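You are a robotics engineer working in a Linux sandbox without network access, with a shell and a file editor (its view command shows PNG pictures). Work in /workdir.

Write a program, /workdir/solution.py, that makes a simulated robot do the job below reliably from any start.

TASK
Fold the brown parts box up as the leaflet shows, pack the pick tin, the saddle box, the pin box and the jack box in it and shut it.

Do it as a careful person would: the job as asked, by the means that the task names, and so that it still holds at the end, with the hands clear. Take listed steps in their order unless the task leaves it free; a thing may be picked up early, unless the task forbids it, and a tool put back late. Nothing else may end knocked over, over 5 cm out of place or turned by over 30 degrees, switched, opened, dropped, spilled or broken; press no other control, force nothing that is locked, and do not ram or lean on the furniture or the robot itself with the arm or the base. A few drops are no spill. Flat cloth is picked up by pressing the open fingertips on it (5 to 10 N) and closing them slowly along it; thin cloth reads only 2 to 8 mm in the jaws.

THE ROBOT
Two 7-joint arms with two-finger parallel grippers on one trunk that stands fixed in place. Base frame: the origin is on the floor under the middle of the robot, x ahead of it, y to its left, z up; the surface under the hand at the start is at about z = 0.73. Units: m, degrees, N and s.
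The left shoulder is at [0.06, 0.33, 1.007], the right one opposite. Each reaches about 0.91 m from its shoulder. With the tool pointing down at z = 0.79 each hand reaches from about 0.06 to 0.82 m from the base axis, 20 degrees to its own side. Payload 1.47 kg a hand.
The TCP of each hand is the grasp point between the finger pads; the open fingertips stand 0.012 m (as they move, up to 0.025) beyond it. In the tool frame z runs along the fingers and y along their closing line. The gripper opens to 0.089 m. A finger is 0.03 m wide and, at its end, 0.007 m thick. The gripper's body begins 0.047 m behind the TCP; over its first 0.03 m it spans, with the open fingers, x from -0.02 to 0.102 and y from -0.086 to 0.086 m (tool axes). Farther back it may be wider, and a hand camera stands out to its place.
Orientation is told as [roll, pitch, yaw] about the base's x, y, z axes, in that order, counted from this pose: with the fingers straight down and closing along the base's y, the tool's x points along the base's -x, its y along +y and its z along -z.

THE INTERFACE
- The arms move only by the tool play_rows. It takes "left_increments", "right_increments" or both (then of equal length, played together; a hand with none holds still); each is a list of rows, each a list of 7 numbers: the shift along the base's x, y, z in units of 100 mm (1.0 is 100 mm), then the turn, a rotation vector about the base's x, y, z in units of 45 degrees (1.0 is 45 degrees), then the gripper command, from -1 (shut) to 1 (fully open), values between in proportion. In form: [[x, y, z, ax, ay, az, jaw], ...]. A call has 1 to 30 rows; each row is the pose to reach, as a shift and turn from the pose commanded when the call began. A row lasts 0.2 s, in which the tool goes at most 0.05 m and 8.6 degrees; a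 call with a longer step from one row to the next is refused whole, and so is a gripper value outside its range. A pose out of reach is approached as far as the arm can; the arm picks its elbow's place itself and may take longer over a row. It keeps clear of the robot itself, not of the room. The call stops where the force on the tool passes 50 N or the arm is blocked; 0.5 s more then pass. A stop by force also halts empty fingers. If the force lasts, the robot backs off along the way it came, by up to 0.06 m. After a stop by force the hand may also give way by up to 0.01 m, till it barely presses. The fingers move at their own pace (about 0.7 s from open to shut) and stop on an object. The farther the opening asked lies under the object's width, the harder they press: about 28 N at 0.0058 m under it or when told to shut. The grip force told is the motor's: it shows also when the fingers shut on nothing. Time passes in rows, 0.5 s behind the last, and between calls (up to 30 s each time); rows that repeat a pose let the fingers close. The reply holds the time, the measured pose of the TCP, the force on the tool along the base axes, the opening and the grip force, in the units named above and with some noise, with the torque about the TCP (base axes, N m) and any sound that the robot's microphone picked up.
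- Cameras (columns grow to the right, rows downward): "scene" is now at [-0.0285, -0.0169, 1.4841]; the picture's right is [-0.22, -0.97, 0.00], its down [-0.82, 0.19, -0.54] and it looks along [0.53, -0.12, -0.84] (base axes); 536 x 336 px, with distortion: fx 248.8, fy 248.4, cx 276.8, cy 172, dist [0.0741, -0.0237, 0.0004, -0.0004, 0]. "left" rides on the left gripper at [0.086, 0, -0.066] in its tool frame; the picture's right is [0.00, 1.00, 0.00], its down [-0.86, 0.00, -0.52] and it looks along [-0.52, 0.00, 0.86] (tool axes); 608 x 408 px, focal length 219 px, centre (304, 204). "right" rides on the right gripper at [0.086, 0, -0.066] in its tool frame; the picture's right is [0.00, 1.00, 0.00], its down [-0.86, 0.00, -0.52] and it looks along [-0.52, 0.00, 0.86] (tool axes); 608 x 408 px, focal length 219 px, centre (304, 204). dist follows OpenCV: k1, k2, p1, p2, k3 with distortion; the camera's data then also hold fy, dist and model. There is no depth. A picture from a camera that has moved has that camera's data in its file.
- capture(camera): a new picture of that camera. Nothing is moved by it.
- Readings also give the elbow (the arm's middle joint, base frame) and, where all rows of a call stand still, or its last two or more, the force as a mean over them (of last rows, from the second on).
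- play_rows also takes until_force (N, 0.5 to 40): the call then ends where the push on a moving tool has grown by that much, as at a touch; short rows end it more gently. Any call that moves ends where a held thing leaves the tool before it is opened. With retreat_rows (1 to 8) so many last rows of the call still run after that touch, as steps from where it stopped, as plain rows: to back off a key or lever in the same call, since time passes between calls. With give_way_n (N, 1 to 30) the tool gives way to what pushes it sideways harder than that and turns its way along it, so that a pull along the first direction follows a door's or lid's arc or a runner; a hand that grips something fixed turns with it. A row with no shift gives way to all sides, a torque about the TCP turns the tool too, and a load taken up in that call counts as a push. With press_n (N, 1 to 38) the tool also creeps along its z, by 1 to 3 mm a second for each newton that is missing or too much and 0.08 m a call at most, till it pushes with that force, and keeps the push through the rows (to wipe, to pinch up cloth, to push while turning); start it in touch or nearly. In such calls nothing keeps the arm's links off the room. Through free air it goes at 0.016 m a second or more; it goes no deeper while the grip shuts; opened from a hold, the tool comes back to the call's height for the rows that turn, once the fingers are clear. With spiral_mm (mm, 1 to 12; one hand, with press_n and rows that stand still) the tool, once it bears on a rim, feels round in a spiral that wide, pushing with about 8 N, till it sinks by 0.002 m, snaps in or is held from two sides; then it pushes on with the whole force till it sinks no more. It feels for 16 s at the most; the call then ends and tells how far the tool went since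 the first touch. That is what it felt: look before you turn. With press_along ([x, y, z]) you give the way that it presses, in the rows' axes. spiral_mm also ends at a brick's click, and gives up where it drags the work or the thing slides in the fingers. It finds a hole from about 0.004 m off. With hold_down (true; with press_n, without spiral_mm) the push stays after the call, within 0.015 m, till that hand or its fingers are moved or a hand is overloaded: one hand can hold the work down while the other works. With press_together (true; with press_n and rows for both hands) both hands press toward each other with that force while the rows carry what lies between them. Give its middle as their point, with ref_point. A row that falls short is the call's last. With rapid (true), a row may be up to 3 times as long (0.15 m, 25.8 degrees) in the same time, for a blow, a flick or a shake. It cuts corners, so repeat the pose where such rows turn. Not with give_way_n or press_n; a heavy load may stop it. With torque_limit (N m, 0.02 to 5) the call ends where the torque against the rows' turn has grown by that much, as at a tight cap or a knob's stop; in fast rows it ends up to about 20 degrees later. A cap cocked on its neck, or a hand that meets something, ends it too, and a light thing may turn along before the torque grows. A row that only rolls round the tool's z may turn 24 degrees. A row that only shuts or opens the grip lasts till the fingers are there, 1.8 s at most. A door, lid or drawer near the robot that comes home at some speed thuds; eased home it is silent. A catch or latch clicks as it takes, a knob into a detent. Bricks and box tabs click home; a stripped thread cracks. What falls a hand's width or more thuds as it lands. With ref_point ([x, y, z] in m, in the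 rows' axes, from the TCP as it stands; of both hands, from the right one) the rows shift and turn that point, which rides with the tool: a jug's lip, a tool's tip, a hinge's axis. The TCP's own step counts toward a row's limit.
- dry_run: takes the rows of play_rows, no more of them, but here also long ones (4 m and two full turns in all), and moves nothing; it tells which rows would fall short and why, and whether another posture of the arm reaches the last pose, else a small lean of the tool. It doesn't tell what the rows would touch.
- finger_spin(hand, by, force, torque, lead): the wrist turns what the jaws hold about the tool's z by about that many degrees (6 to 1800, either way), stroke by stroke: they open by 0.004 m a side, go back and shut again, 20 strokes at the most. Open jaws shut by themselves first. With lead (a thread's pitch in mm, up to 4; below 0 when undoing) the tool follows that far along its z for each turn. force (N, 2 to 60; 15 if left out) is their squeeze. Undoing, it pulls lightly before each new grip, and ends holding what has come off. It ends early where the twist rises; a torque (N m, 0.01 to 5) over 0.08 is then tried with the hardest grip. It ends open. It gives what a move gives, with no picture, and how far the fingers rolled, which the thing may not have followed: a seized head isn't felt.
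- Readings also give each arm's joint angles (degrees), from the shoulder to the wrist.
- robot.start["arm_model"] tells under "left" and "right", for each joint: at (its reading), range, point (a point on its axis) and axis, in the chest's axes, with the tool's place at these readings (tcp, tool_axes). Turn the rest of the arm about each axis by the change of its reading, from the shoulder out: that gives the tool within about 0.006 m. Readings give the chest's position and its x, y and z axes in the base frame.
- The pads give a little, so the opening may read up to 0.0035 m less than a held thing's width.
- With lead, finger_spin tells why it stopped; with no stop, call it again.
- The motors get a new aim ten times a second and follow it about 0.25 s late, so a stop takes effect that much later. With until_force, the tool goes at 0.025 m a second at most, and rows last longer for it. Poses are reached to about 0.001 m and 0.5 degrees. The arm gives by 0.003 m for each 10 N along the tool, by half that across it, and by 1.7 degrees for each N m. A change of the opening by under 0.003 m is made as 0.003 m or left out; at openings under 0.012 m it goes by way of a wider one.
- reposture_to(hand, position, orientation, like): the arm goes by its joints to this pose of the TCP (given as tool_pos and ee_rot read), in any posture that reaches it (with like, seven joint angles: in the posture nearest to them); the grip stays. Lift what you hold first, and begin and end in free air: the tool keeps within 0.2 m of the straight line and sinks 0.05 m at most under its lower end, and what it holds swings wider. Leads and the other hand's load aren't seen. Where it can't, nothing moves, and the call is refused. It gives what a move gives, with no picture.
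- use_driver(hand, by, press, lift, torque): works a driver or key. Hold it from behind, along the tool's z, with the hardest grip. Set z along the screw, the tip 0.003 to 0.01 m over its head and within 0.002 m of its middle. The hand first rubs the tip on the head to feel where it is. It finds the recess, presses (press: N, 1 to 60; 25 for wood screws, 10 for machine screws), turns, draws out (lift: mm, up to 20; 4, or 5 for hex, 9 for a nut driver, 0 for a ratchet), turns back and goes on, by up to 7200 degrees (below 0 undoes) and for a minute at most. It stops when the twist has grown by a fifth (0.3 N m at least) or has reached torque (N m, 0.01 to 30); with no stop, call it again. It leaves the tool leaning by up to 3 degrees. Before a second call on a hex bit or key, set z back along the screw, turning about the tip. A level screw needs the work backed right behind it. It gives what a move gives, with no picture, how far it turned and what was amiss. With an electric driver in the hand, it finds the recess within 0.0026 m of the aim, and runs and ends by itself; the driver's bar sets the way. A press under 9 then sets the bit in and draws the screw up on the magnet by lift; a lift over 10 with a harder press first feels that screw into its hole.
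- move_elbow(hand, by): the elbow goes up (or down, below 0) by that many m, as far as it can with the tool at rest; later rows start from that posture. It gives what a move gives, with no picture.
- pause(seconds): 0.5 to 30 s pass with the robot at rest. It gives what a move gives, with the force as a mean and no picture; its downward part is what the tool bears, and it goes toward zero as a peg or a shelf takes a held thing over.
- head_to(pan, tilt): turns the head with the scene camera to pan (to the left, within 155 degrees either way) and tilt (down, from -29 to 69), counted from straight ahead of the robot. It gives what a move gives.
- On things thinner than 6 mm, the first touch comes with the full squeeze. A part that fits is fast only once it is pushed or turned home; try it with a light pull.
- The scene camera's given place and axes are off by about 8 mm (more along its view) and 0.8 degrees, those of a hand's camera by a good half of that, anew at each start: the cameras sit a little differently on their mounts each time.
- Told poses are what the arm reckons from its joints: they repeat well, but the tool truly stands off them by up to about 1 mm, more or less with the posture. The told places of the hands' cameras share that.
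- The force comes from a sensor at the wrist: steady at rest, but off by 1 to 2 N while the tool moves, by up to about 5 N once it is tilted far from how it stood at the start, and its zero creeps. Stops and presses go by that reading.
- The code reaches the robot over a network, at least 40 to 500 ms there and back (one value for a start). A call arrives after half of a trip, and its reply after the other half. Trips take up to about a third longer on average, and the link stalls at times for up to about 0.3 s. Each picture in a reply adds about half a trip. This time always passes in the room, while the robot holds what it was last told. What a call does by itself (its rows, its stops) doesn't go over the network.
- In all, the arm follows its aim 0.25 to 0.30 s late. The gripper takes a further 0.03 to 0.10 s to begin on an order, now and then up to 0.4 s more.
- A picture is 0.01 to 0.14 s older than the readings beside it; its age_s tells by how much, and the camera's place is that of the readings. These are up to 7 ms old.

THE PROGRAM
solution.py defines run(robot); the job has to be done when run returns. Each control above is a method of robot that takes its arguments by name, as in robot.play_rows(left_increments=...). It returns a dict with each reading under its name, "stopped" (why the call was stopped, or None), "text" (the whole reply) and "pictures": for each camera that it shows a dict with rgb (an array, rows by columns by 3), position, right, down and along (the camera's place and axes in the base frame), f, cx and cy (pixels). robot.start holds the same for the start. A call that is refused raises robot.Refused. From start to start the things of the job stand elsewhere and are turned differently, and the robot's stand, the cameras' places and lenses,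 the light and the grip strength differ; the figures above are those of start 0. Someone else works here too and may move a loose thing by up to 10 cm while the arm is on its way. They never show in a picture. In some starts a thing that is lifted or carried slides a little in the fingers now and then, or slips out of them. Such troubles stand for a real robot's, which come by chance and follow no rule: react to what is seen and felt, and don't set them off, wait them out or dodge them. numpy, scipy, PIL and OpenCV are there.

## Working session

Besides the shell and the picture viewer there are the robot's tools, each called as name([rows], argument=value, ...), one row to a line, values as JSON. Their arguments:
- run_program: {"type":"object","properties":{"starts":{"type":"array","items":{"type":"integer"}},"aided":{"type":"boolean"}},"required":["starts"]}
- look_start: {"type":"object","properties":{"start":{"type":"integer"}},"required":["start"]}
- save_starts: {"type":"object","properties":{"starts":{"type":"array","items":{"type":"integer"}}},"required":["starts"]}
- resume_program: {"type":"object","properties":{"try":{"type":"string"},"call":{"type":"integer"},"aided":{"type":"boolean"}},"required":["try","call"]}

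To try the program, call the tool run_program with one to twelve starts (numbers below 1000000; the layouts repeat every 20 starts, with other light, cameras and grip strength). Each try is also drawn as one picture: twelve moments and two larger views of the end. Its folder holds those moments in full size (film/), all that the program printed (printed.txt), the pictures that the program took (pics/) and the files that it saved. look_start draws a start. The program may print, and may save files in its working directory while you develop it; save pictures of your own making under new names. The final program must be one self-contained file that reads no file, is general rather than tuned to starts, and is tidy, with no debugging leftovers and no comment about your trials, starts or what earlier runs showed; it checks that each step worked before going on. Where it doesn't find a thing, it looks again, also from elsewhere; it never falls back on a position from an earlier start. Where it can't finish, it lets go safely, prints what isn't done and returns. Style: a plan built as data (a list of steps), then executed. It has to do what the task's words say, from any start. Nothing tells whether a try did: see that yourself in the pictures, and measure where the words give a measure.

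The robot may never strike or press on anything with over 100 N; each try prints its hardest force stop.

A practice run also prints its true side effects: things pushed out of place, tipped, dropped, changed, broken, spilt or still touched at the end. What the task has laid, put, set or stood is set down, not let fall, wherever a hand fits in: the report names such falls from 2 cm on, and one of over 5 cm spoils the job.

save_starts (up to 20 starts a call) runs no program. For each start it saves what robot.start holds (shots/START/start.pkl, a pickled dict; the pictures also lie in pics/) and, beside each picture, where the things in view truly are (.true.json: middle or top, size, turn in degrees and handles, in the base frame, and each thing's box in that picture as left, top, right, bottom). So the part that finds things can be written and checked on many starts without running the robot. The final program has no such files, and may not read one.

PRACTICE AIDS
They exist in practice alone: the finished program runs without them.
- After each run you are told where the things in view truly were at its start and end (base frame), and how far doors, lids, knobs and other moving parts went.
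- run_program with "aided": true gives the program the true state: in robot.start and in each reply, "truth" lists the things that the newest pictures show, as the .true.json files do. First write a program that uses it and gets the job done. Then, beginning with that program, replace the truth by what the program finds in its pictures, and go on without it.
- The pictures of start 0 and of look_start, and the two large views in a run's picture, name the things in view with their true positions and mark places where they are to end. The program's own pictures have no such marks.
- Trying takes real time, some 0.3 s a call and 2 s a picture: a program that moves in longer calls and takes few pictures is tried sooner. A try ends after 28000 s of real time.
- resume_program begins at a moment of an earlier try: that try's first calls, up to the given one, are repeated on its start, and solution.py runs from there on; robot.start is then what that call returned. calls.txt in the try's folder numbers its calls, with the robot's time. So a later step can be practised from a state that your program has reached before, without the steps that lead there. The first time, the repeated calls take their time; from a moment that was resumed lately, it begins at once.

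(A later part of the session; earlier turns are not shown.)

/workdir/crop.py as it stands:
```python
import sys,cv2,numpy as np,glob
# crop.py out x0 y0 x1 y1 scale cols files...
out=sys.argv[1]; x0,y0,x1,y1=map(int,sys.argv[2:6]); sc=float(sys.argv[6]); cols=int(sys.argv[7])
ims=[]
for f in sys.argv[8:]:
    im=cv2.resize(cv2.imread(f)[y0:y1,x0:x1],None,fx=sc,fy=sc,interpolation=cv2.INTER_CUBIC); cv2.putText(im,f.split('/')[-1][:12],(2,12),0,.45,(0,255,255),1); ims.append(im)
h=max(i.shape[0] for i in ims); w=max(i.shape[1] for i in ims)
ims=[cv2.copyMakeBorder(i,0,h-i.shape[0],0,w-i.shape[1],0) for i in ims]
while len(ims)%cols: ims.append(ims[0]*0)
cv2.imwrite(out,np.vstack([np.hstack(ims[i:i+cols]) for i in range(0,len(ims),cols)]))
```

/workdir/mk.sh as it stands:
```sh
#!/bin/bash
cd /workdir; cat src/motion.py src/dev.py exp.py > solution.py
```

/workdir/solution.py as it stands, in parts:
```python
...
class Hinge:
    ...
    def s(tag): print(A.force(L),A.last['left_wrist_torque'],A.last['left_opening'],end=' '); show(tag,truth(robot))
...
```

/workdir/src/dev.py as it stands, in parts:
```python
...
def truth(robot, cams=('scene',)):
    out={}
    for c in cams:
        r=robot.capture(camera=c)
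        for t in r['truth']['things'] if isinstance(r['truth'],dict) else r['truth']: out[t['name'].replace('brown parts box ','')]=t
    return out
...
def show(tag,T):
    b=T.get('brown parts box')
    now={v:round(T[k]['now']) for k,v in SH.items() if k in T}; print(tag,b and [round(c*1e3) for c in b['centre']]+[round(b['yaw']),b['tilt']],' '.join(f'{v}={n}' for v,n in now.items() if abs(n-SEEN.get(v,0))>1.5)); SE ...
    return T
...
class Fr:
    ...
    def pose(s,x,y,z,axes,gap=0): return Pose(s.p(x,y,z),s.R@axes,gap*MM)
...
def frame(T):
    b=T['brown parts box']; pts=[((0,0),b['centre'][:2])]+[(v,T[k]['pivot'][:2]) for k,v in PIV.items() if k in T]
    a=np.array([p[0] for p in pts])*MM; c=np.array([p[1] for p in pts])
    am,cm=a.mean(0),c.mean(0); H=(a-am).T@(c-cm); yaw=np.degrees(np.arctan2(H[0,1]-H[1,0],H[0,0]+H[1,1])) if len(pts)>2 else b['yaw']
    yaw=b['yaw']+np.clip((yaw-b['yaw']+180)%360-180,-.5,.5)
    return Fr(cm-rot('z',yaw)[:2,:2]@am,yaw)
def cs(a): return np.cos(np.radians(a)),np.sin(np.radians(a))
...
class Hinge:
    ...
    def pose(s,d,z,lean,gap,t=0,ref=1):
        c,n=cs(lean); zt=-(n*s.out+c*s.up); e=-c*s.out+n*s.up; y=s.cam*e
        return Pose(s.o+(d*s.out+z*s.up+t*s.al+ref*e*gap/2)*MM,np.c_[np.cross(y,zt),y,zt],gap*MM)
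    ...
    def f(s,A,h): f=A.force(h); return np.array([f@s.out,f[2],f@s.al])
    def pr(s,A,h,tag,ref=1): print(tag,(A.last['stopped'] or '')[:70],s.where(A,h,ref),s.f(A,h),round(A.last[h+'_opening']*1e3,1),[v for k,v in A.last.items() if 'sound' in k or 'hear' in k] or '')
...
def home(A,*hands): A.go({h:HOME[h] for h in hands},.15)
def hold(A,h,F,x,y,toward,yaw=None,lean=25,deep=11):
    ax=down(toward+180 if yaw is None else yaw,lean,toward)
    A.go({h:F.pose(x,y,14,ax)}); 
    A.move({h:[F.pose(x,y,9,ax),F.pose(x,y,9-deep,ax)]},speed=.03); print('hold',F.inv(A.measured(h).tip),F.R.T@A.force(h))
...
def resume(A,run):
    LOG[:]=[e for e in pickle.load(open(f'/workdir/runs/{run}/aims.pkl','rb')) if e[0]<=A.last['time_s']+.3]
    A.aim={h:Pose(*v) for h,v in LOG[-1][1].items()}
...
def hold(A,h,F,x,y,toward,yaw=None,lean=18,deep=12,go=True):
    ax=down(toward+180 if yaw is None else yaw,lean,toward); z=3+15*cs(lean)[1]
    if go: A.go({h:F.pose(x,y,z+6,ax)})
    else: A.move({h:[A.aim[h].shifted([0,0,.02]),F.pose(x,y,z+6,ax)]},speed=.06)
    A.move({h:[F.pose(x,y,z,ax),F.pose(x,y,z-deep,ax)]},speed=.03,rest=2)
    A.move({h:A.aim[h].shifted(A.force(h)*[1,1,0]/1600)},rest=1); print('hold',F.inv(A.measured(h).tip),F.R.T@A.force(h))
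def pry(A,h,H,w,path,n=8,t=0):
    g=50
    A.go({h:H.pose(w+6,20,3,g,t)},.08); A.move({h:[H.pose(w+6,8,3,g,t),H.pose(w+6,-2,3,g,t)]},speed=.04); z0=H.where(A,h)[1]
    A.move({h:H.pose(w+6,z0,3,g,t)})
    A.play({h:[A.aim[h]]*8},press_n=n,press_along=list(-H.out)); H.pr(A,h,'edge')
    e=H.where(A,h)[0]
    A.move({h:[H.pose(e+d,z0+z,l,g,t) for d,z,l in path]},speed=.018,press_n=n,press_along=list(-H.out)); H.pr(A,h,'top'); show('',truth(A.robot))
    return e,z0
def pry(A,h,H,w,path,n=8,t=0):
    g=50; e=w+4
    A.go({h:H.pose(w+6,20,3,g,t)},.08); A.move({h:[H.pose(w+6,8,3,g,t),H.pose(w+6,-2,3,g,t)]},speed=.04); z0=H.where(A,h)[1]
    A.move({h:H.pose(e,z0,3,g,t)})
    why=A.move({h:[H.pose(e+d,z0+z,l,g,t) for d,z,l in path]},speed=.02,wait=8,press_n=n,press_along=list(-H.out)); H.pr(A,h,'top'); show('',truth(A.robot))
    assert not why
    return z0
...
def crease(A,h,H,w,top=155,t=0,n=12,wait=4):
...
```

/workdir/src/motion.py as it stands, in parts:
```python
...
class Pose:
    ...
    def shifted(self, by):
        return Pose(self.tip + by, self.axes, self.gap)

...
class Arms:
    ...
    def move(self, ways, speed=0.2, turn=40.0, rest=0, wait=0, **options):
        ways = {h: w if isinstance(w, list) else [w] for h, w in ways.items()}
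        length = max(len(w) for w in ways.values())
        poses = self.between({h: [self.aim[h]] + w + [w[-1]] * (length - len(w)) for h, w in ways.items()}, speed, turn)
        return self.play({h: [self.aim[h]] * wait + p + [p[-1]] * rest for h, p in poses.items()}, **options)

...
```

View /workdir/start0/pics/000_scene.png

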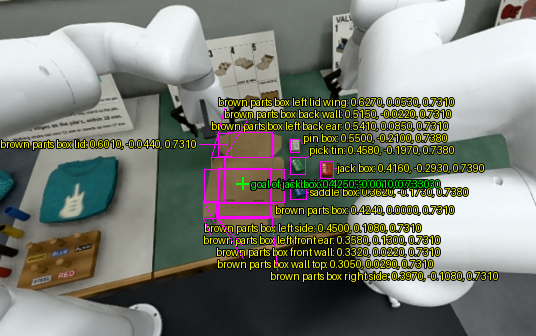

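```bash
cd /workdir && cat runs/041_start0/printed.txt && ls runs/041_start0 runs/041_start0/pics runs/041_start0/film && tail -5 runs/041_start0/calls.txt && ls v | head -80
```

```text
[0.2 0.8 2.6] [0.5, 0.25, -0.01] 0.0096 (15, 17, 0) [458, 18, 751, -1, 15] LS=90 RS=90 LFE=90 RFE=90 LBE=79 RBE=77 FW=90 WT=82 IW=99 BW=12
[-0.7 -1.   8.3] [1.1, 0.01, 0.17] 0.0116 (30, 35, 0) [459, 26, 771, -1, 29] RBE=79 BW=21
[ 0.  -2.2 11.2] [1.28, 0.06, 0.03] 0.0168 (45, 53, 0) [459, 41, 788, -1, 40] RS=88 LBE=81 RBE=81 BW=26
[0.5 2.6 8.7] [0.91, 0.02, -0.06] 0.0137 (60, 70, 3) [459, 51, 793, -1, 62] LBE=87 RBE=87 BW=62
[ 1.   3.  14.5] [0.76, 0.12, -0.27] 0.012 (75, 83, 6) [459, 67, 799, -1, 78] LBE=89 RBE=89 BW=78
[ 3.1 -1.3 13.1] [0.02, 0.13, 0.05] 0.0096 (90, 90, 6) [459, 83, 801, -1, 90] BW=90
[1.  0.7 0.7] [0.12, 0.02, -0.07] 0.0092 back [458, 42, 785, -1, 50] LBE=86 RBE=86 BW=50
pose3 [562, 29, 778, 90, 42] 
{'right lid wing': [0.398, 0.112, 0.732], 'slide stand': None, 'left lid wing': [0.397, -0.052, 0.732], 'lid': [0.462, 0.029, 0.731]}
runs/041_start0:
aims.pkl
calls.txt
film
film.png
pics
printed.txt
solution.py

runs/041_start0/film:
00_268s.png
01_268s.png
02_268s.png
03_282s.png
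04_283s.png
05_285s.png
06_286s.png
07_288s.png
08_289s.png
09_296s.png
10_307s.png
11_307s.png

runs/041_start0/pics:
223_scene.json
223_scene.png
224_scene.json
224_scene.png
230_scene.json
230_scene.png
232_scene.json
232_scene.png
234_scene.json
234_scene.png
236_scene.json
236_scene.png
238_scene.json
238_scene.png
240_scene.json
240_scene.png
243_scene.json
243_scene.png
247_scene.json
247_scene.png
199 296.2 s capture
200 300.1 s play_rows
201 302.1 s play_rows
202 307.1 s play_rows
203 307.2 s capture
a.png
all_a.png
all_b.png
b.png
leaf.png
s0_left.png
s0_right.png
s0_scene.png
```

```bash
cd /workdir && python3 crop.py v/a.png 150 70 400 260 3 2 runs/041_start0/pics/247_scene.png runs/041_start0/pics/243_scene.png && cat runs/041_start0/pics/247_scene.json | head -40
```

```text
{"position": [-0.0285, -0.0169, 1.4841], "right": [-0.2245, -0.9745, 0.0], "down": [-0.819, 0.1887, -0.5419], "along": [0.5281, -0.1217, -0.8404], "f": 248.8, "cx": 276.8, "cy": 172.0, "fy": 248.4, "dist": [0.0741, -0.0237, 0.0004, -0.0004, 0], "model": "radial", "age_s": 0.026}
```

View /workdir/v/a.png

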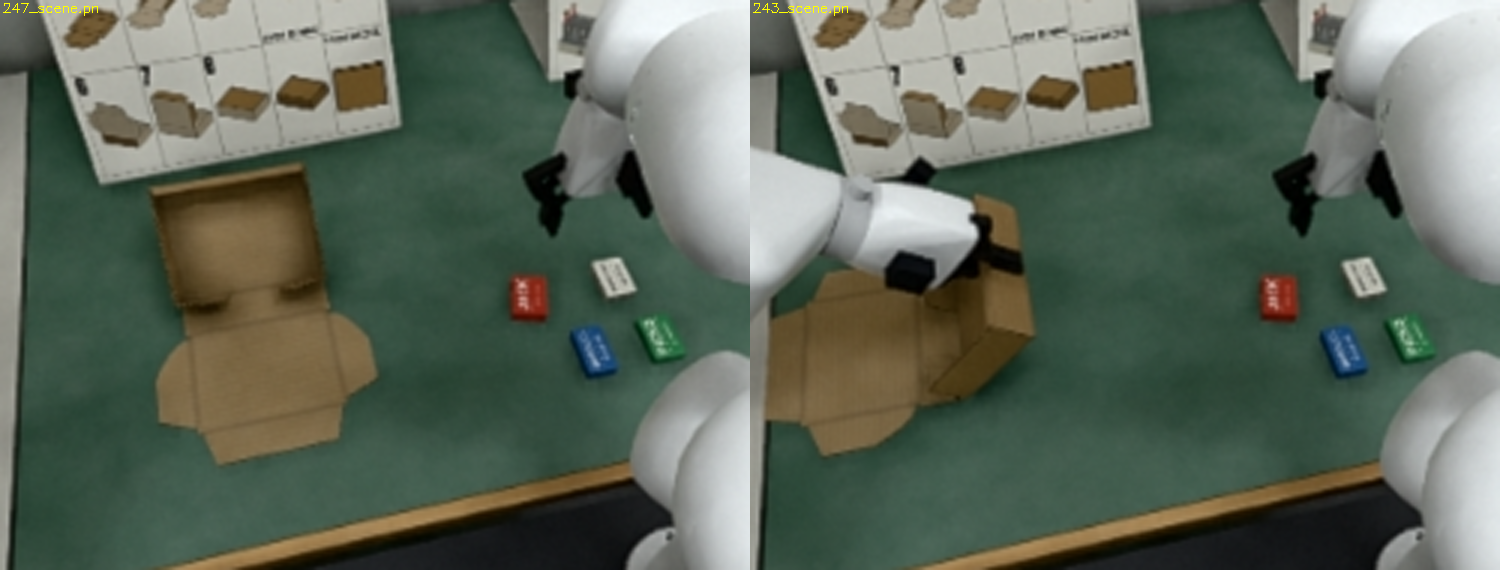

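View /workdir/v/leaf.png

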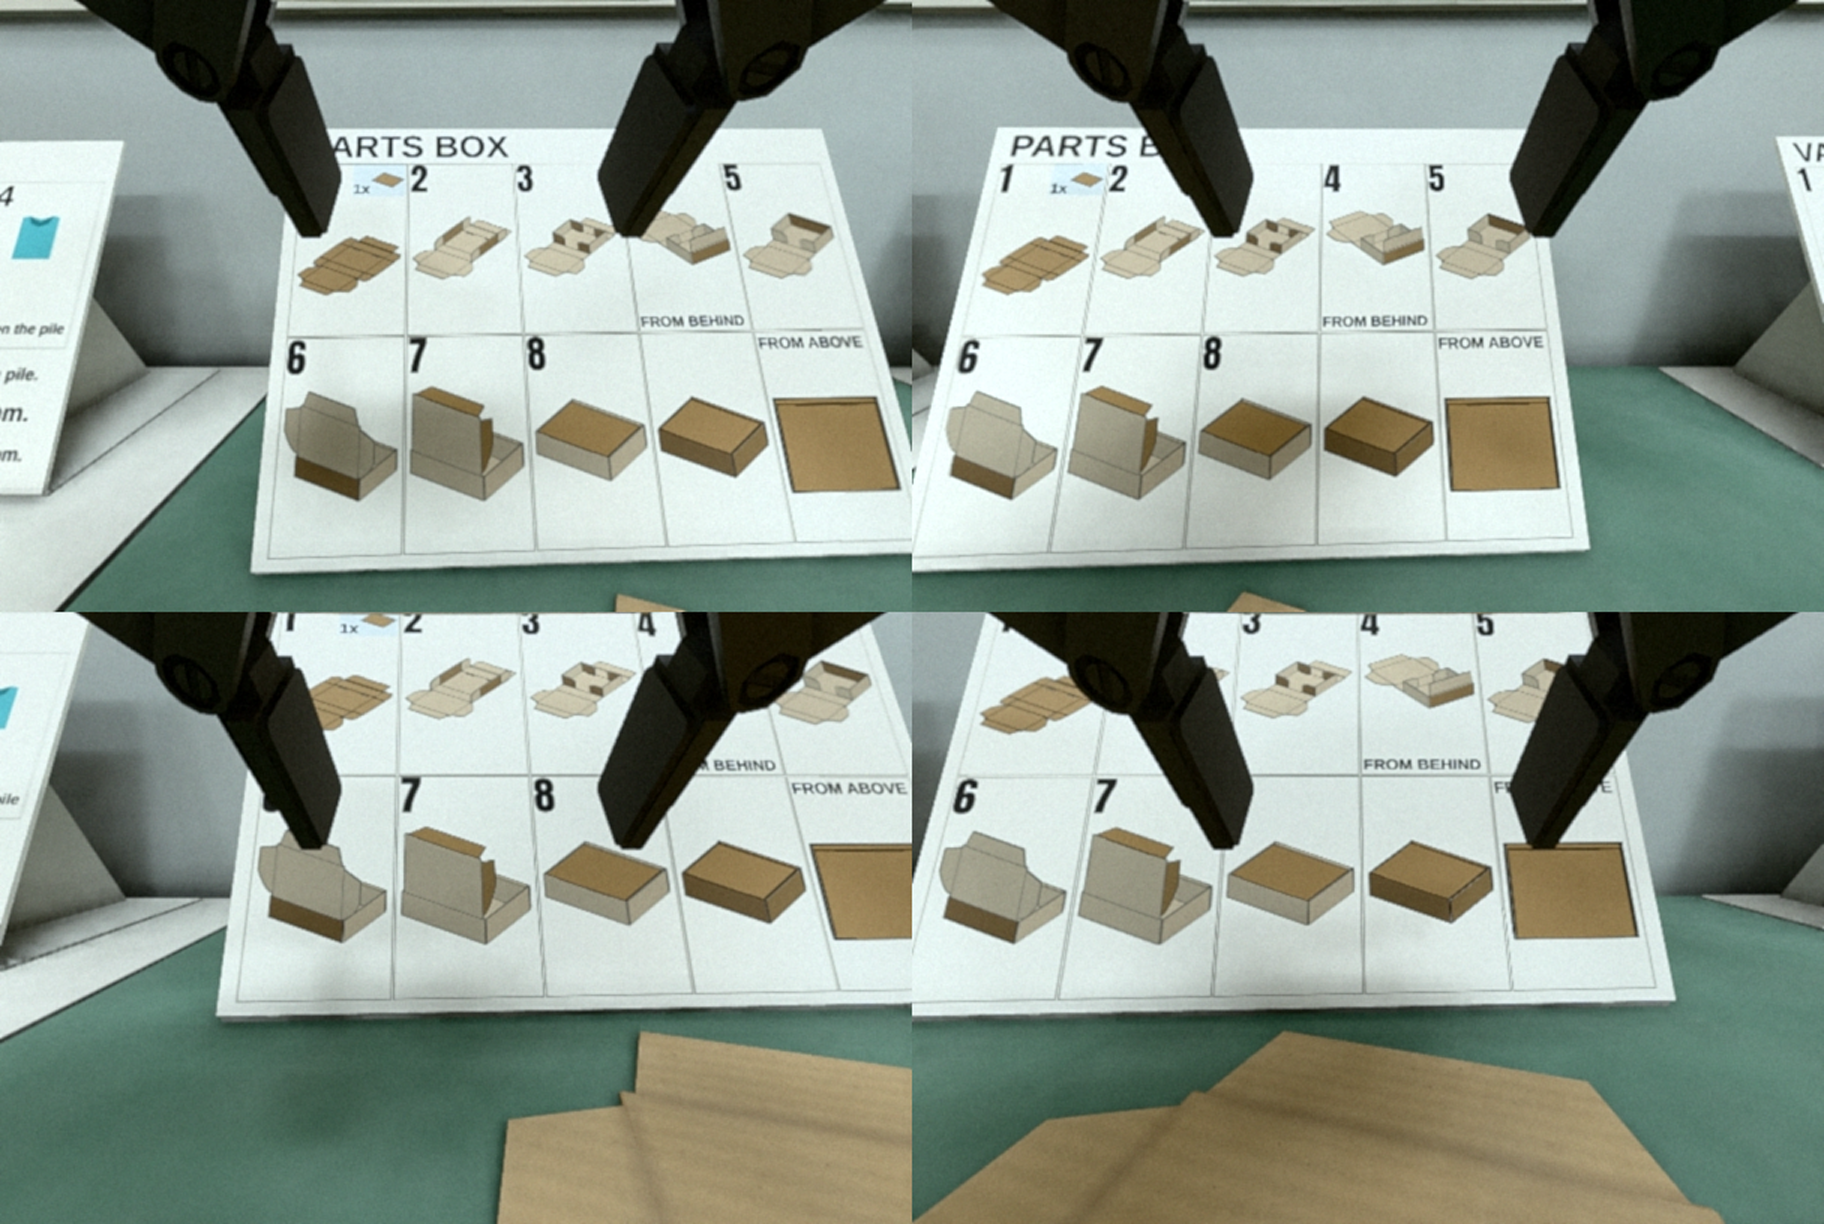

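```bash
cd /workdir && cat > exp.py <<'EOF'
def run(robot):
    A=Arms(robot)
    G=Fr((.58,.0295),90); show('',truth(robot))
    hold(A,R,G,-30,185,-90,height=.15)
    crease(A,L,Hinge(G,(82,196),(1,0),cam=1),41,top=160)
EOF
./mk.sh
```

```text
(no output)
```

resume_program(try="041_start0", call=203, aided=true)

```text
start 0: the program crashed; ended at 321 s after 10 calls; force stops 1, the hardest at 50 N; side effects: parts box lid is still touched; picture: runs/042_start0/film.png
truly, at the start (base frame, m): brown parts box middle [0.424, 0.0, 0.731], turned -104.0 degrees; pick tin middle [0.458, -0.197, 0.738], turned 12.0 degrees; brown parts box inside top [0.425, -0.001, 0.733], turned -104.0 degrees; saddle box middle [0.362, -0.173, 0.738], turned 10.0 degrees; pin box middle [0.55, -0.21, 0.738], turned -13.0 degrees; jack box middle [0.416, -0.293, 0.739], turned -17.0 degrees; brown parts box left side middle [0.45, 0.108, 0.731], turned to 0.0 degrees (shut 90.0, open 0.0); brown parts box left back ear middle [0.541, 0.085, 0.731], turned to 0.0 degrees (shut 90.0, open 0.0); brown parts box back wall middle [0.515, -0.022, 0.731], turned to -0.0 degrees (shut 90.0, open 0.0); brown parts box left front ear middle [0.358, 0.13, 0.731], turned to -0.0 degrees (shut 90.0, open 0.0); brown parts box front wall middle [0.332, 0.022, 0.731], turned to -0.0 degrees (shut 90.0, open 0.0); brown parts box wall top middle [0.305, 0.029, 0.731], turned to -0.0 degrees (shut 90.0, open 0.0); thumb nut middle [0.508, -0.572, 0.896], turned -90.0 degrees; brown parts box left lid wing middle [0.627, 0.053, 0.731], turned to 0.0 degrees (shut 90.0, open 0.0); brown parts box lid middle [0.601, -0.044, 0.731], turned to -0.0 degrees (shut 90.0, open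 0.0); brown parts box right side middle [0.397, -0.108, 0.731], turned to 0.0 degrees (shut 90.0, open 0.0)
truly, at the end (base frame, m): brown parts box middle [0.562, 0.028, 0.777], turned 90.0 degrees; brown parts box inside top [0.56, 0.028, 0.777], turned 90.0 degrees; brown parts box lid middle [0.398, 0.029, 0.731], turned to -0.0 degrees (shut 90.0, open 0.0); brown parts box left lid wing middle [0.394, -0.071, 0.732], turned to 0.8 degrees (shut 90.0, open 0.0); brown parts box right lid wing middle [0.395, 0.129, 0.732], turned to 0.3 degrees (shut 90.0, open 0.0); brown parts box back wall middle [0.486, 0.029, 0.731], turned to 41.6 degrees (shut 90.0, open 0.0); brown parts box left back ear middle [0.495, -0.031, 0.751], turned to 85.0 degrees (shut 90.0, open 0.0); brown parts box lid flap middle [0.314, 0.029, 0.732], turned to 0.2 degrees (shut 90.0, open 0.0); brown parts box right back ear middle [0.495, 0.088, 0.751], turned to 85.0 degrees (shut 90.0, open 0.0); brown parts box left side middle [0.546, -0.059, 0.796], turned to 88.9 degrees (shut 90.0, open 0.0); brown parts box right side middle [0.546, 0.115, 0.796], turned to 88.9 degrees (shut 90.0, open 0.0); brown parts box wall top middle [0.579, 0.028, 0.858], turned to 81.3 degrees (shut 90.0, open 0.0); brown parts box inner wall middle [0.592, 0.028, 0.838], turned to 97.8 degrees (shut 90.0, open 0.0); brown parts box left front ear middle [0.595, -0.029, 0.84], turned to 89.6 degrees (shut 90.0, open 0.0); brown parts box right front ear middle [0.595, 0.086, 0.84], turned to 89.6 degrees (shut 90.0, open 0.0); leaflet middle [0.83, 0.0, 0.863], turned -88.0 degrees
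truly, parts that move: brown parts box left side turns from 90 (shut) to 0 (open) degrees: 0 at the start, 0 to 89.9 on the way, 88.9 at the end; brown parts box left back ear turns from 90 (shut) to 0 (open) degrees: 0 at the start, 0 to 90 on the way, 85 at the end; brown parts box back wall turns from 90 (shut) to 0 (open) degrees: -0 at the start, -0 to 90.5 on the way, 41.6 at the end; brown parts box left front ear turns from 90 (shut) to 0 (open) degrees: -0 at the start, -0 to 90 on the way, 89.6 at the end; brown parts box front wall turns from 90 (shut) to 0 (open) degrees: -0 at the start, -0 to 90.5 on the way, 89.5 at the end; brown parts box wall top turns from 90 (shut) to 0 (open) degrees: -0 at the start, -0 to 81.7 on the way, 81.3 at the end; brown parts box left lid wing turns from 90 (shut) to 0 (open) degrees: 0 at the start, 0 to 0.8 on the way, 0.8 at the end; brown parts box lid turns from 90 (shut) to 0 (open) degrees: -0 at the start, -0 to 14.6 on the way, -0 at the end
 [562, 29, 778, 90, 42] LS=89 RS=89 RFE=90 RBE=85
hold [-30.5 184.8   6.8] [ 1.3 -0.9 28. ]
STOP 318 stopped in row 14 (right hand): the force on the tool passed its limit at 50 N (the readings are from after the stop); the commanded pose is now the m
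STOP 319 row 1 (row 1: the arm would meet the other arm; short by 0.008 m and 0.0 degrees)
STOP 320 stopped in row 1 (left hand): the arm was blocked (arm near the other arm); the commanded pose is now the measured one
STOP 321 stopped in row 1 (left hand): the arm was blocked (arm near the other arm); the commanded pose is now the measured one
top stopped in row 1 (left hand): the arm was blocked (arm near the other  [46.4 58.   0.2] [-0.1  0.1 -0.1] 50.1 
 [562, 28, 777, 90, 42] LFE=90 LBE=85 WT=81 IW=98 BW=42
Traceback (most recent call last):
  File "solution.py", line 357, in run
    crease(A,L,Hinge(G,(82,196),(1,0),cam=1),41,top=160)
    ~~~~~~^^^^^^^^^^^^^^^^^^^^^^^^^^^^^^^^^^^^^^^^^^^^^^
  File "solution.py", line 336, in crease
    z0=pry(A,h,H,w,[(w*(cs(a)[0]-1),w*cs(a)[1],3+.7*a) for a in (12,24,36,48)],n=n,t=t)
  File "solution.py", line 325, in pry
    assert not why
           ^^^^^^^
AssertionError
```

```bash
cd /workdir && cat runs/042_start0/calls.txt | tail -12; python3 -c "
import pickle,numpy as np
np.set_printoptions(precision=3,suppress=True)
for t,a in pickle.load(open('runs/042_start0/aims.pkl','rb')): print(t,{h:v[0] for h,v in a.items()})"
```

```text
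202 307.1 s play_rows
203 307.2 s capture
204 307.3 s capture
205 310.9 s play_rows
206 312.7 s play_rows
207 313.8 s play_rows
208 314.9 s play_rows
209 318.2 s play_rows
210 319.0 s play_rows
211 319.7 s play_rows
212 320.6 s play_rows
213 320.7 s capture
310.9 {'left': array([0.401, 0.33 , 0.899]), 'right': array([ 0.395, -0.   ,  0.744])}
312.7 {'left': array([0.401, 0.33 , 0.899]), 'right': array([ 0.395, -0.   ,  0.724])}
313.8 {'left': array([0.401, 0.33 , 0.899]), 'right': array([ 0.387, -0.005,  0.724])}
314.9 {'left': array([0.401, 0.33 , 0.899]), 'right': array([ 0.395, -0.001,  0.737])}
318.2 {'left': array([0.386, 0.133, 0.785]), 'right': array([ 0.395, -0.002,  0.737])}
319.0 {'left': array([0.384, 0.133, 0.789]), 'right': array([ 0.395, -0.002,  0.737])}
319.7 {'left': array([0.384, 0.133, 0.789]), 'right': array([ 0.395, -0.001,  0.738])}
320.6 {'left': array([0.384, 0.133, 0.789]), 'right': array([ 0.395, -0.001,  0.738])}
```

View /workdir/runs/042_start0/film.png

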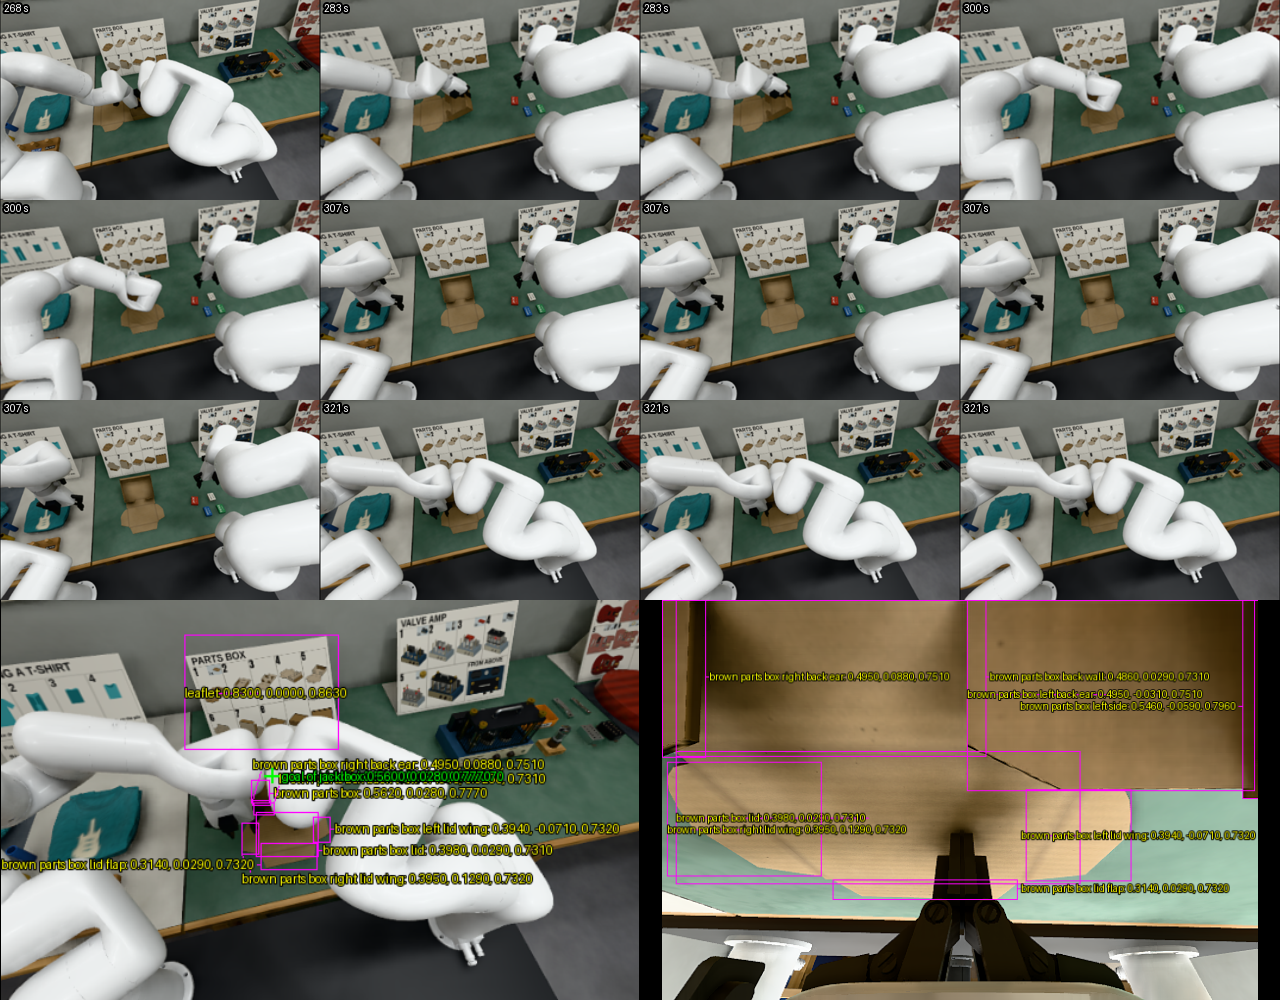

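```bash
cd /workdir
cat > exp.py <<'EOF'
def run(robot):
    A=Arms(robot)
    G=Fr((.58,.0295),90); show('',truth(robot))
    hold(A,R,G,-30,185,180,lean=25,height=.15)
    crease(A,L,Hinge(G,(82,196),(1,0),cam=1),41,top=160)
EOF
./mk.sh
```

```text
(no output)
```

resume_program(try="041_start0", call=203, aided=true)

```text
start 0: the program ran to its end; ended at 348 s after 22 calls; force stops 0; side effects: parts box lid is still touched; picture: runs/043_start0/film.png
truly, at the start (base frame, m): brown parts box middle [0.424, 0.0, 0.731], turned -104.0 degrees; pick tin middle [0.458, -0.197, 0.738], turned 12.0 degrees; brown parts box inside top [0.425, -0.001, 0.733], turned -104.0 degrees; saddle box middle [0.362, -0.173, 0.738], turned 10.0 degrees; pin box middle [0.55, -0.21, 0.738], turned -13.0 degrees; jack box middle [0.416, -0.293, 0.739], turned -17.0 degrees; brown parts box left side middle [0.45, 0.108, 0.731], turned to 0.0 degrees (shut 90.0, open 0.0); brown parts box left back ear middle [0.541, 0.085, 0.731], turned to 0.0 degrees (shut 90.0, open 0.0); brown parts box back wall middle [0.515, -0.022, 0.731], turned to -0.0 degrees (shut 90.0, open 0.0); brown parts box left front ear middle [0.358, 0.13, 0.731], turned to -0.0 degrees (shut 90.0, open 0.0); brown parts box front wall middle [0.332, 0.022, 0.731], turned to -0.0 degrees (shut 90.0, open 0.0); brown parts box wall top middle [0.305, 0.029, 0.731], turned to -0.0 degrees (shut 90.0, open 0.0); thumb nut middle [0.508, -0.572, 0.896], turned -90.0 degrees; brown parts box left lid wing middle [0.627, 0.053, 0.731], turned to 0.0 degrees (shut 90.0, open 0.0); brown parts box lid middle [0.601, -0.044, 0.731], turned to -0.0 degrees (shut 90.0, open 0.0);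 brown parts box right side middle [0.397, -0.108, 0.731], turned to 0.0 degrees (shut 90.0, open 0.0)
truly, at the end (base frame, m): brown parts box middle [0.562, 0.029, 0.778], turned 90.0 degrees; brown parts box inside top [0.559, 0.029, 0.778], turned 90.0 degrees; pin box middle [0.419, -0.401, 0.738], turned 0.0 degrees; brown parts box right lid wing middle [0.395, 0.117, 0.749], turned to 71.3 degrees (shut 90.0, open 0.0); brown parts box lid middle [0.397, 0.029, 0.731], turned to 0.1 degrees (shut 90.0, open 0.0); brown parts box left lid wing middle [0.394, -0.071, 0.732], turned to 0.4 degrees (shut 90.0, open 0.0); brown parts box lid flap middle [0.313, 0.029, 0.731], turned to 0.2 degrees (shut 90.0, open 0.0); brown parts box left back ear middle [0.494, -0.031, 0.751], turned to 85.1 degrees (shut 90.0, open 0.0); brown parts box back wall middle [0.486, 0.029, 0.731], turned to 42.3 degrees (shut 90.0, open 0.0); brown parts box right back ear middle [0.495, 0.089, 0.751], turned to 85.1 degrees (shut 90.0, open 0.0); brown parts box left side middle [0.545, -0.058, 0.796], turned to 88.8 degrees (shut 90.0, open 0.0); brown parts box right side middle [0.545, 0.116, 0.796], turned to 88.8 degrees (shut 90.0, open 0.0); brown parts box wall top middle [0.577, 0.029, 0.859], turned to 81.3 degrees (shut 90.0, open 0.0); brown parts box inner wall middle [0.59, 0.029, 0.839], turned to 97.8 degrees (shut 90.0, open 0.0); folded teal t-shirt middle [0.533, 0.533, 0.761], turned -89.0 degrees; slide stand middle [0.293, 0.55, 0.759], turned -90.0 degrees
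truly, parts that move: brown parts box left side turns from 90 (shut) to 0 (open) degrees: 0 at the start, 0 to 88.9 on the way, 88.8 at the end; brown parts box left back ear turns from 90 (shut) to 0 (open) degrees: 0 at the start, 0 to 85.2 on the way, 85.1 at the end; brown parts box back wall turns from 90 (shut) to 0 (open) degrees: -0 at the start, -0 to 42.3 on the way, 42.3 at the end; brown parts box left front ear turns from 90 (shut) to 0 (open) degrees: -0 at the start, -0 to -0 on the way, -0 at the end; brown parts box front wall turns from 90 (shut) to 0 (open) degrees: -0 at the start, -0 to -0 on the way, -0 at the end; brown parts box wall top turns from 90 (shut) to 0 (open) degrees: -0 at the start, -0 to 81.3 on the way, 81.3 at the end; brown parts box left lid wing turns from 90 (shut) to 0 (open) degrees: 0 at the start, 0 to 0.4 on the way, 0.4 at the end; brown parts box lid turns from 90 (shut) to 0 (open) degrees: -0 at the start, -0 to 0.2 on the way, 0.1 at the end
 [562, 29, 778, 90, 42] LS=89 RS=89 RBE=85 WT=81
hold [-30.8 184.4   8.9] [ 1.3 -3.  28.8]
top  [25.2 32.8 -0.1] [11.8  8.2  0.7] 51.2 
 [562, 29, 778, 90, 42] IW=98 BW=42 RW=50
set [562, 29, 778, 90, 42] RW=22
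STOP 333 row 13 (row 13: the arm would meet the other arm; short by 0.004 m and 4.0 degrees)
ramp [562, 29, 778, 90, 42] RW=99
pin  [-24.5  15.4  -0.1] [ 2.7  2.6 -0.3] 0.0 
 [562, 29, 778, 90, 42] RW=154
done [562, 29, 778, 90, 42] RW=71
```

```bash
cd /workdir && cat >> src/dev.py <<'EOF'
def crease(A,h,H,w,top=165,t=0,n=12,wait=4):
    z0=pry(A,h,H,w,[(w*(cs(a)[0]-1),w*cs(a)[1],3+.7*a) for a in (12,24,36,48)],n=n,t=t)
    def arc(a,r,lean,gap=24): return H.pose(r*cs(a)[0]+1.5*cs(a)[1],1.5+r*cs(a)[1]-1.5*cs(a)[0],lean,gap,t)
    A.move({h:[arc(40,w-2,38,50),arc(30,w+12,38,40),H.pose(w+7,z0+5.4,38,24,t)]},speed=.05)
    r=w*.55
    A.move({h:[H.pose(w-12,z0+5.4,38,24,t)]+[arc(a,q,l) for a,q,l in ((25,w-13,38),(40,w-16,38),(60,r,28),(80,r,10),(92,r,0))]},speed=.04); show('ramp',truth(A.robot))
    A.move({h:[arc(a,q,l) for a,q,l in ((80,r,10),(60,r,28),(40,r,38))]+[arc(40,w+14,38),H.pose(w+16,22,20,0,t,ref=0),H.pose(w+6,14,20,0,t,ref=0)]},speed=.06)
    q=w*.62
    def pin(a): c,s_=cs(a); return H.pose(q*c+4*s_+4,1.5+q*s_-1.5*c+1,15,0,t,ref=0)
    way=[H.pose(24,20,18,0,t,ref=0),H.pose(10,q,15,0,t,ref=0)]+[pin(a) for a in np.linspace(110,top,4)]
    A.move({h:way},speed=.05); A.robot.pause(seconds=wait); H.pr(A,h,'pin',0); show('',truth(A.robot))
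    A.move({h:way[-2::-1]+[H.pose(30,30,15,0,t,ref=0)]},speed=.025); show('done',truth(A.robot))
def up(A,*hands,by=.07): A.move({h:A.aim[h].shifted([0,0,by]) for h in hands},speed=.12)
EOF
cat > exp.py <<'EOF'
def run(robot):
    A=Arms(robot); resume(A,'043_start0')
    G=Fr((.58,.0295),90); show('',truth(robot))
    up(A,L,R); home(A,R)
    hold(A,L,G,40,185,0,lean=25,height=.1)
    crease(A,R,Hinge(G,(-82,196),(-1,0),cam=-1),41,top=178,wait=8)
    up(A,L,R); home(A,L,R); show('',truth(robot))
EOF
./mk.sh; tail -1 runs/043_start0/calls.txt
```

```text
225 348.0 s capture
```

resume_program(try="043_start0", call=225, aided=true)

```text
start 0: the program ran to its end; ended at 405 s after 24 calls; force stops 0; side effects: none; picture: runs/044_start0/film.png
truly, at the start (base frame, m): brown parts box middle [0.424, 0.0, 0.731], turned -104.0 degrees; pick tin middle [0.458, -0.197, 0.738], turned 12.0 degrees; brown parts box inside top [0.425, -0.001, 0.733], turned -104.0 degrees; saddle box middle [0.362, -0.173, 0.738], turned 10.0 degrees; pin box middle [0.55, -0.21, 0.738], turned -13.0 degrees; jack box middle [0.416, -0.293, 0.739], turned -17.0 degrees; brown parts box left side middle [0.45, 0.108, 0.731], turned to 0.0 degrees (shut 90.0, open 0.0); brown parts box left back ear middle [0.541, 0.085, 0.731], turned to 0.0 degrees (shut 90.0, open 0.0); brown parts box back wall middle [0.515, -0.022, 0.731], turned to -0.0 degrees (shut 90.0, open 0.0); brown parts box left front ear middle [0.358, 0.13, 0.731], turned to -0.0 degrees (shut 90.0, open 0.0); brown parts box front wall middle [0.332, 0.022, 0.731], turned to -0.0 degrees (shut 90.0, open 0.0); brown parts box wall top middle [0.305, 0.029, 0.731], turned to -0.0 degrees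 (shut 90.0, open 0.0); thumb nut middle [0.508, -0.572, 0.896], turned -90.0 degrees; brown parts box left lid wing middle [0.627, 0.053, 0.731], turned to 0.0 degrees (shut 90.0, open 0.0); brown parts box lid middle [0.601, -0.044, 0.731], turned to -0.0 degrees (shut 90.0, open 0.0); brown parts box right side middle [0.397, -0.108, 0.731], turned to 0.0 degrees (shut 90.0, open 0.0)
truly, at the end (base frame, m): brown parts box middle [0.564, 0.037, 0.777], turned 90.0 degrees; pick tin middle [0.329, -0.421, 0.738], turned 0.0 degrees; brown parts box inside top [0.562, 0.037, 0.777], turned 90.0 degrees; saddle box middle [0.33, -0.341, 0.738], turned 0.0 degrees; pin box middle [0.419, -0.401, 0.738], turned 0.0 degrees; jack box middle [0.416, -0.293, 0.739], turned -17.0 degrees; brown parts box right lid wing middle [0.395, 0.124, 0.749], turned to 71.4 degrees (shut 90.0, open 0.0); folded teal t-shirt middle [0.533, 0.533, 0.761], turned -89.0 degrees; brown parts box right side middle [0.547, 0.124, 0.795], turned to 88.8 degrees (shut 90.0, open 0.0); slide stand middle [0.293, 0.55, 0.759], turned -90.0 degrees; folded teal t-shirt middle [0.536, 0.537, 0.74], turned -91.0 degrees; brown parts box right back ear middle [0.496, 0.096, 0.751], turned to 84.8 degrees (shut 90.0, open 0.0); brown parts box left lid wing middle [0.396, -0.043, 0.75], turned to 100.6 degrees (shut 90.0, open 0.0); brown parts box left side middle [0.549, -0.05, 0.795], turned to 88.8 degrees (shut 90.0, open 0.0); brown parts box lid middle [0.399, 0.036, 0.732], turned to 0.0 degrees (shut 90.0, open 0.0); brown parts box wall top middle [0.582, 0.038, 0.857], turned to 81.3 degrees (shut 90.0, open 0.0)
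truly, parts that move: brown parts box left side turns from 90 (shut) to 0 (open) degrees: 0 at the start, 0 to 88.9 on the way, 88.8 at the end; brown parts box left back ear turns from 90 (shut) to 0 (open) degrees: 0 at the start, 0 to 85.2 on the way, 84.8 at the end; brown parts box back wall turns from 90 (shut) to 0 (open) degrees: -0 at the start, -0 to 42.3 on the way, 40.7 at the end; brown parts box left front ear turns from 90 (shut) to 0 (open) degrees: -0 at the start, -0 to -0 on the way, -0 at the end; brown parts box front wall turns from 90 (shut) to 0 (open) degrees: -0 at the start, -0 to -0 on the way, -0 at the end; brown parts box wall top turns from 90 (shut) to 0 (open) degrees: -0 at the start, -0 to 81.3 on the way, 81.3 at the end; brown parts box left lid wing turns from 90 (shut) to 0 (open) degrees: 0 at the start, 0 to 168.8 on the way, 100.6 at the end; brown parts box lid turns from 90 (shut) to 0 (open) degrees: -0 at the start, -0 to 0.2 on the way, 0 at the end
 [562, 29, 778, 90, 42] LS=89 RS=89 RBE=85 WT=81 IW=98 BW=42 RW=71
hold [ 38.  184.8   8.6] [-0.7  0.1 26.3]
top  [35.6 13.7 -7.1] [16.4  0.4 -0.8] 53.6 
 [561, 29, 778, 89, 42] LBE=85 LW=17
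ramp [564, 38, 777, 90, 41] LW=94
pin  [-32.8   8.3  -0.4] [ 2.5  3.7 -0.3] 0.0 
 [564, 38, 777, 90, 41] LW=169
done [564, 37, 777, 90, 41] LW=101
 [564, 37, 777, 90, 41]
```

View /workdir/runs/044_start0/film.png

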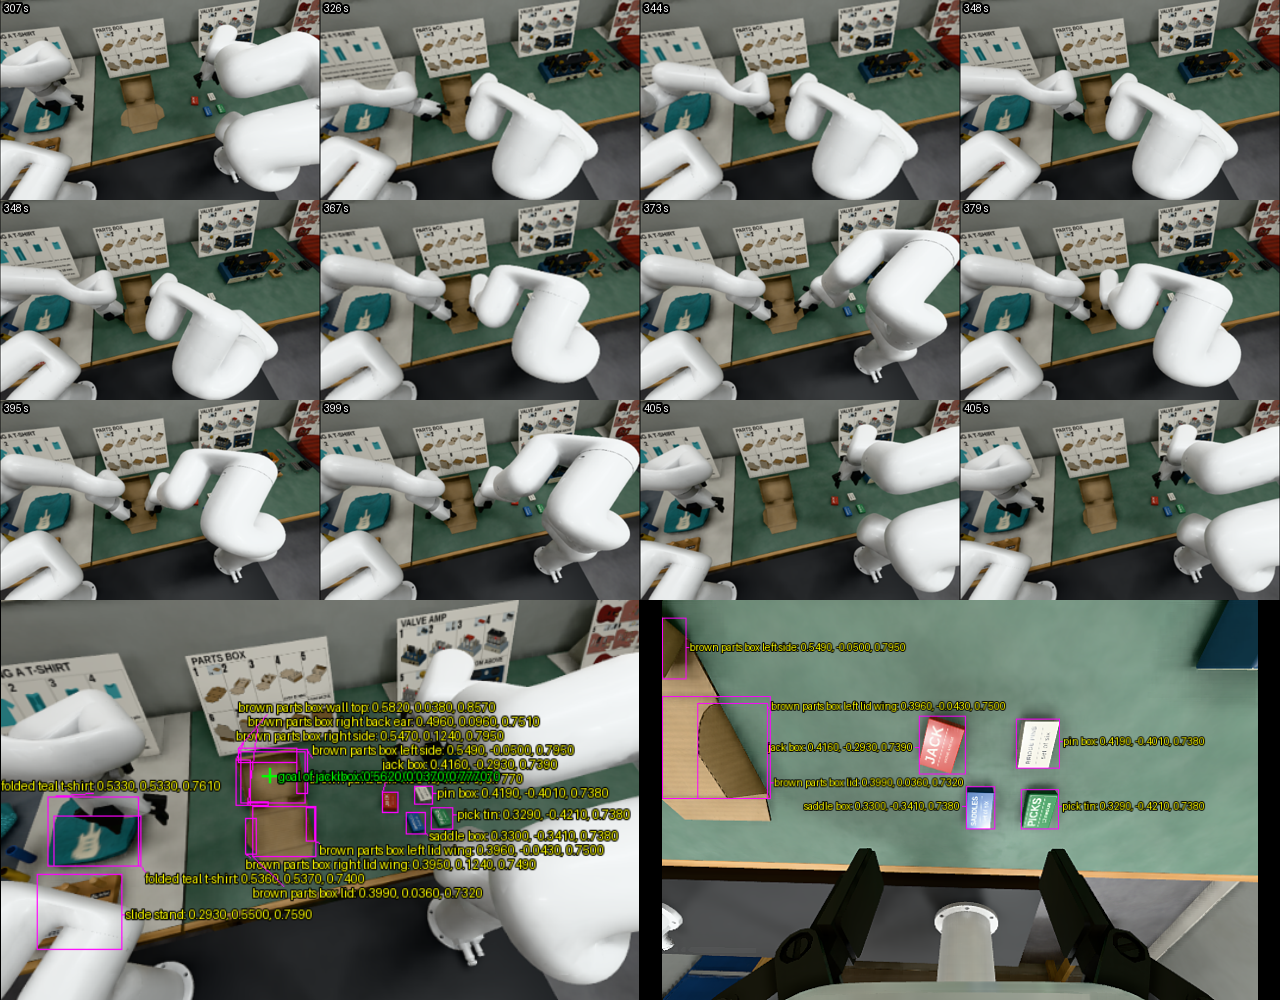

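```bash
cd /workdir && cat >> src/dev.py <<'EOF'
class Logged:
    def __init__(s,robot): s.r=robot; s.start=robot.start; s.Refused=robot.Refused; s.f=open('log.txt','w')
    def __getattr__(s,n):
        def call(**k):
            r=getattr(s.r,n)(**k)
            if n!='capture':
                s.f.write(f"{r.get('time_s')} {n} {[a for a in k if 'incr' not in a]} {r.get('stopped')} "+' '.join(f"\n   {h[0]} q={r[h+'_joint angles']} p={r[h+'_tool_pos']} f={r[h+'_ft_force']} o={r[h+'_opening']}" for h in (L,R) if h+'_increments' in k or k.get('hand')==h)+' '+str({a:v for a,v in r.items() if not any(w in a for w in ('left_','right_','time_s','chest','head','text','pictures','truth','stopped'))} or '')+'\n'); s.f.flush()
            return r
        return call
EOF
cat > exp.py <<'EOF'
def run(robot):
    robot=Logged(robot); A=Arms(robot); resume(A,'044_start0')
    G=Fr((.58,.0295),90); w=41
    print(A.last['right_joint angles'], A.last['left_joint angles'])
    pry(A,R,Hinge(G,(-82,196),(-1,0),cam=-1),w,[(w*(cs(a)[0]-1),w*cs(a)[1],3+.7*a) for a in (12,24,36,48)],n=12)
    print(A.last['text'])
EOF
./mk.sh
```

```text
(no output)
```

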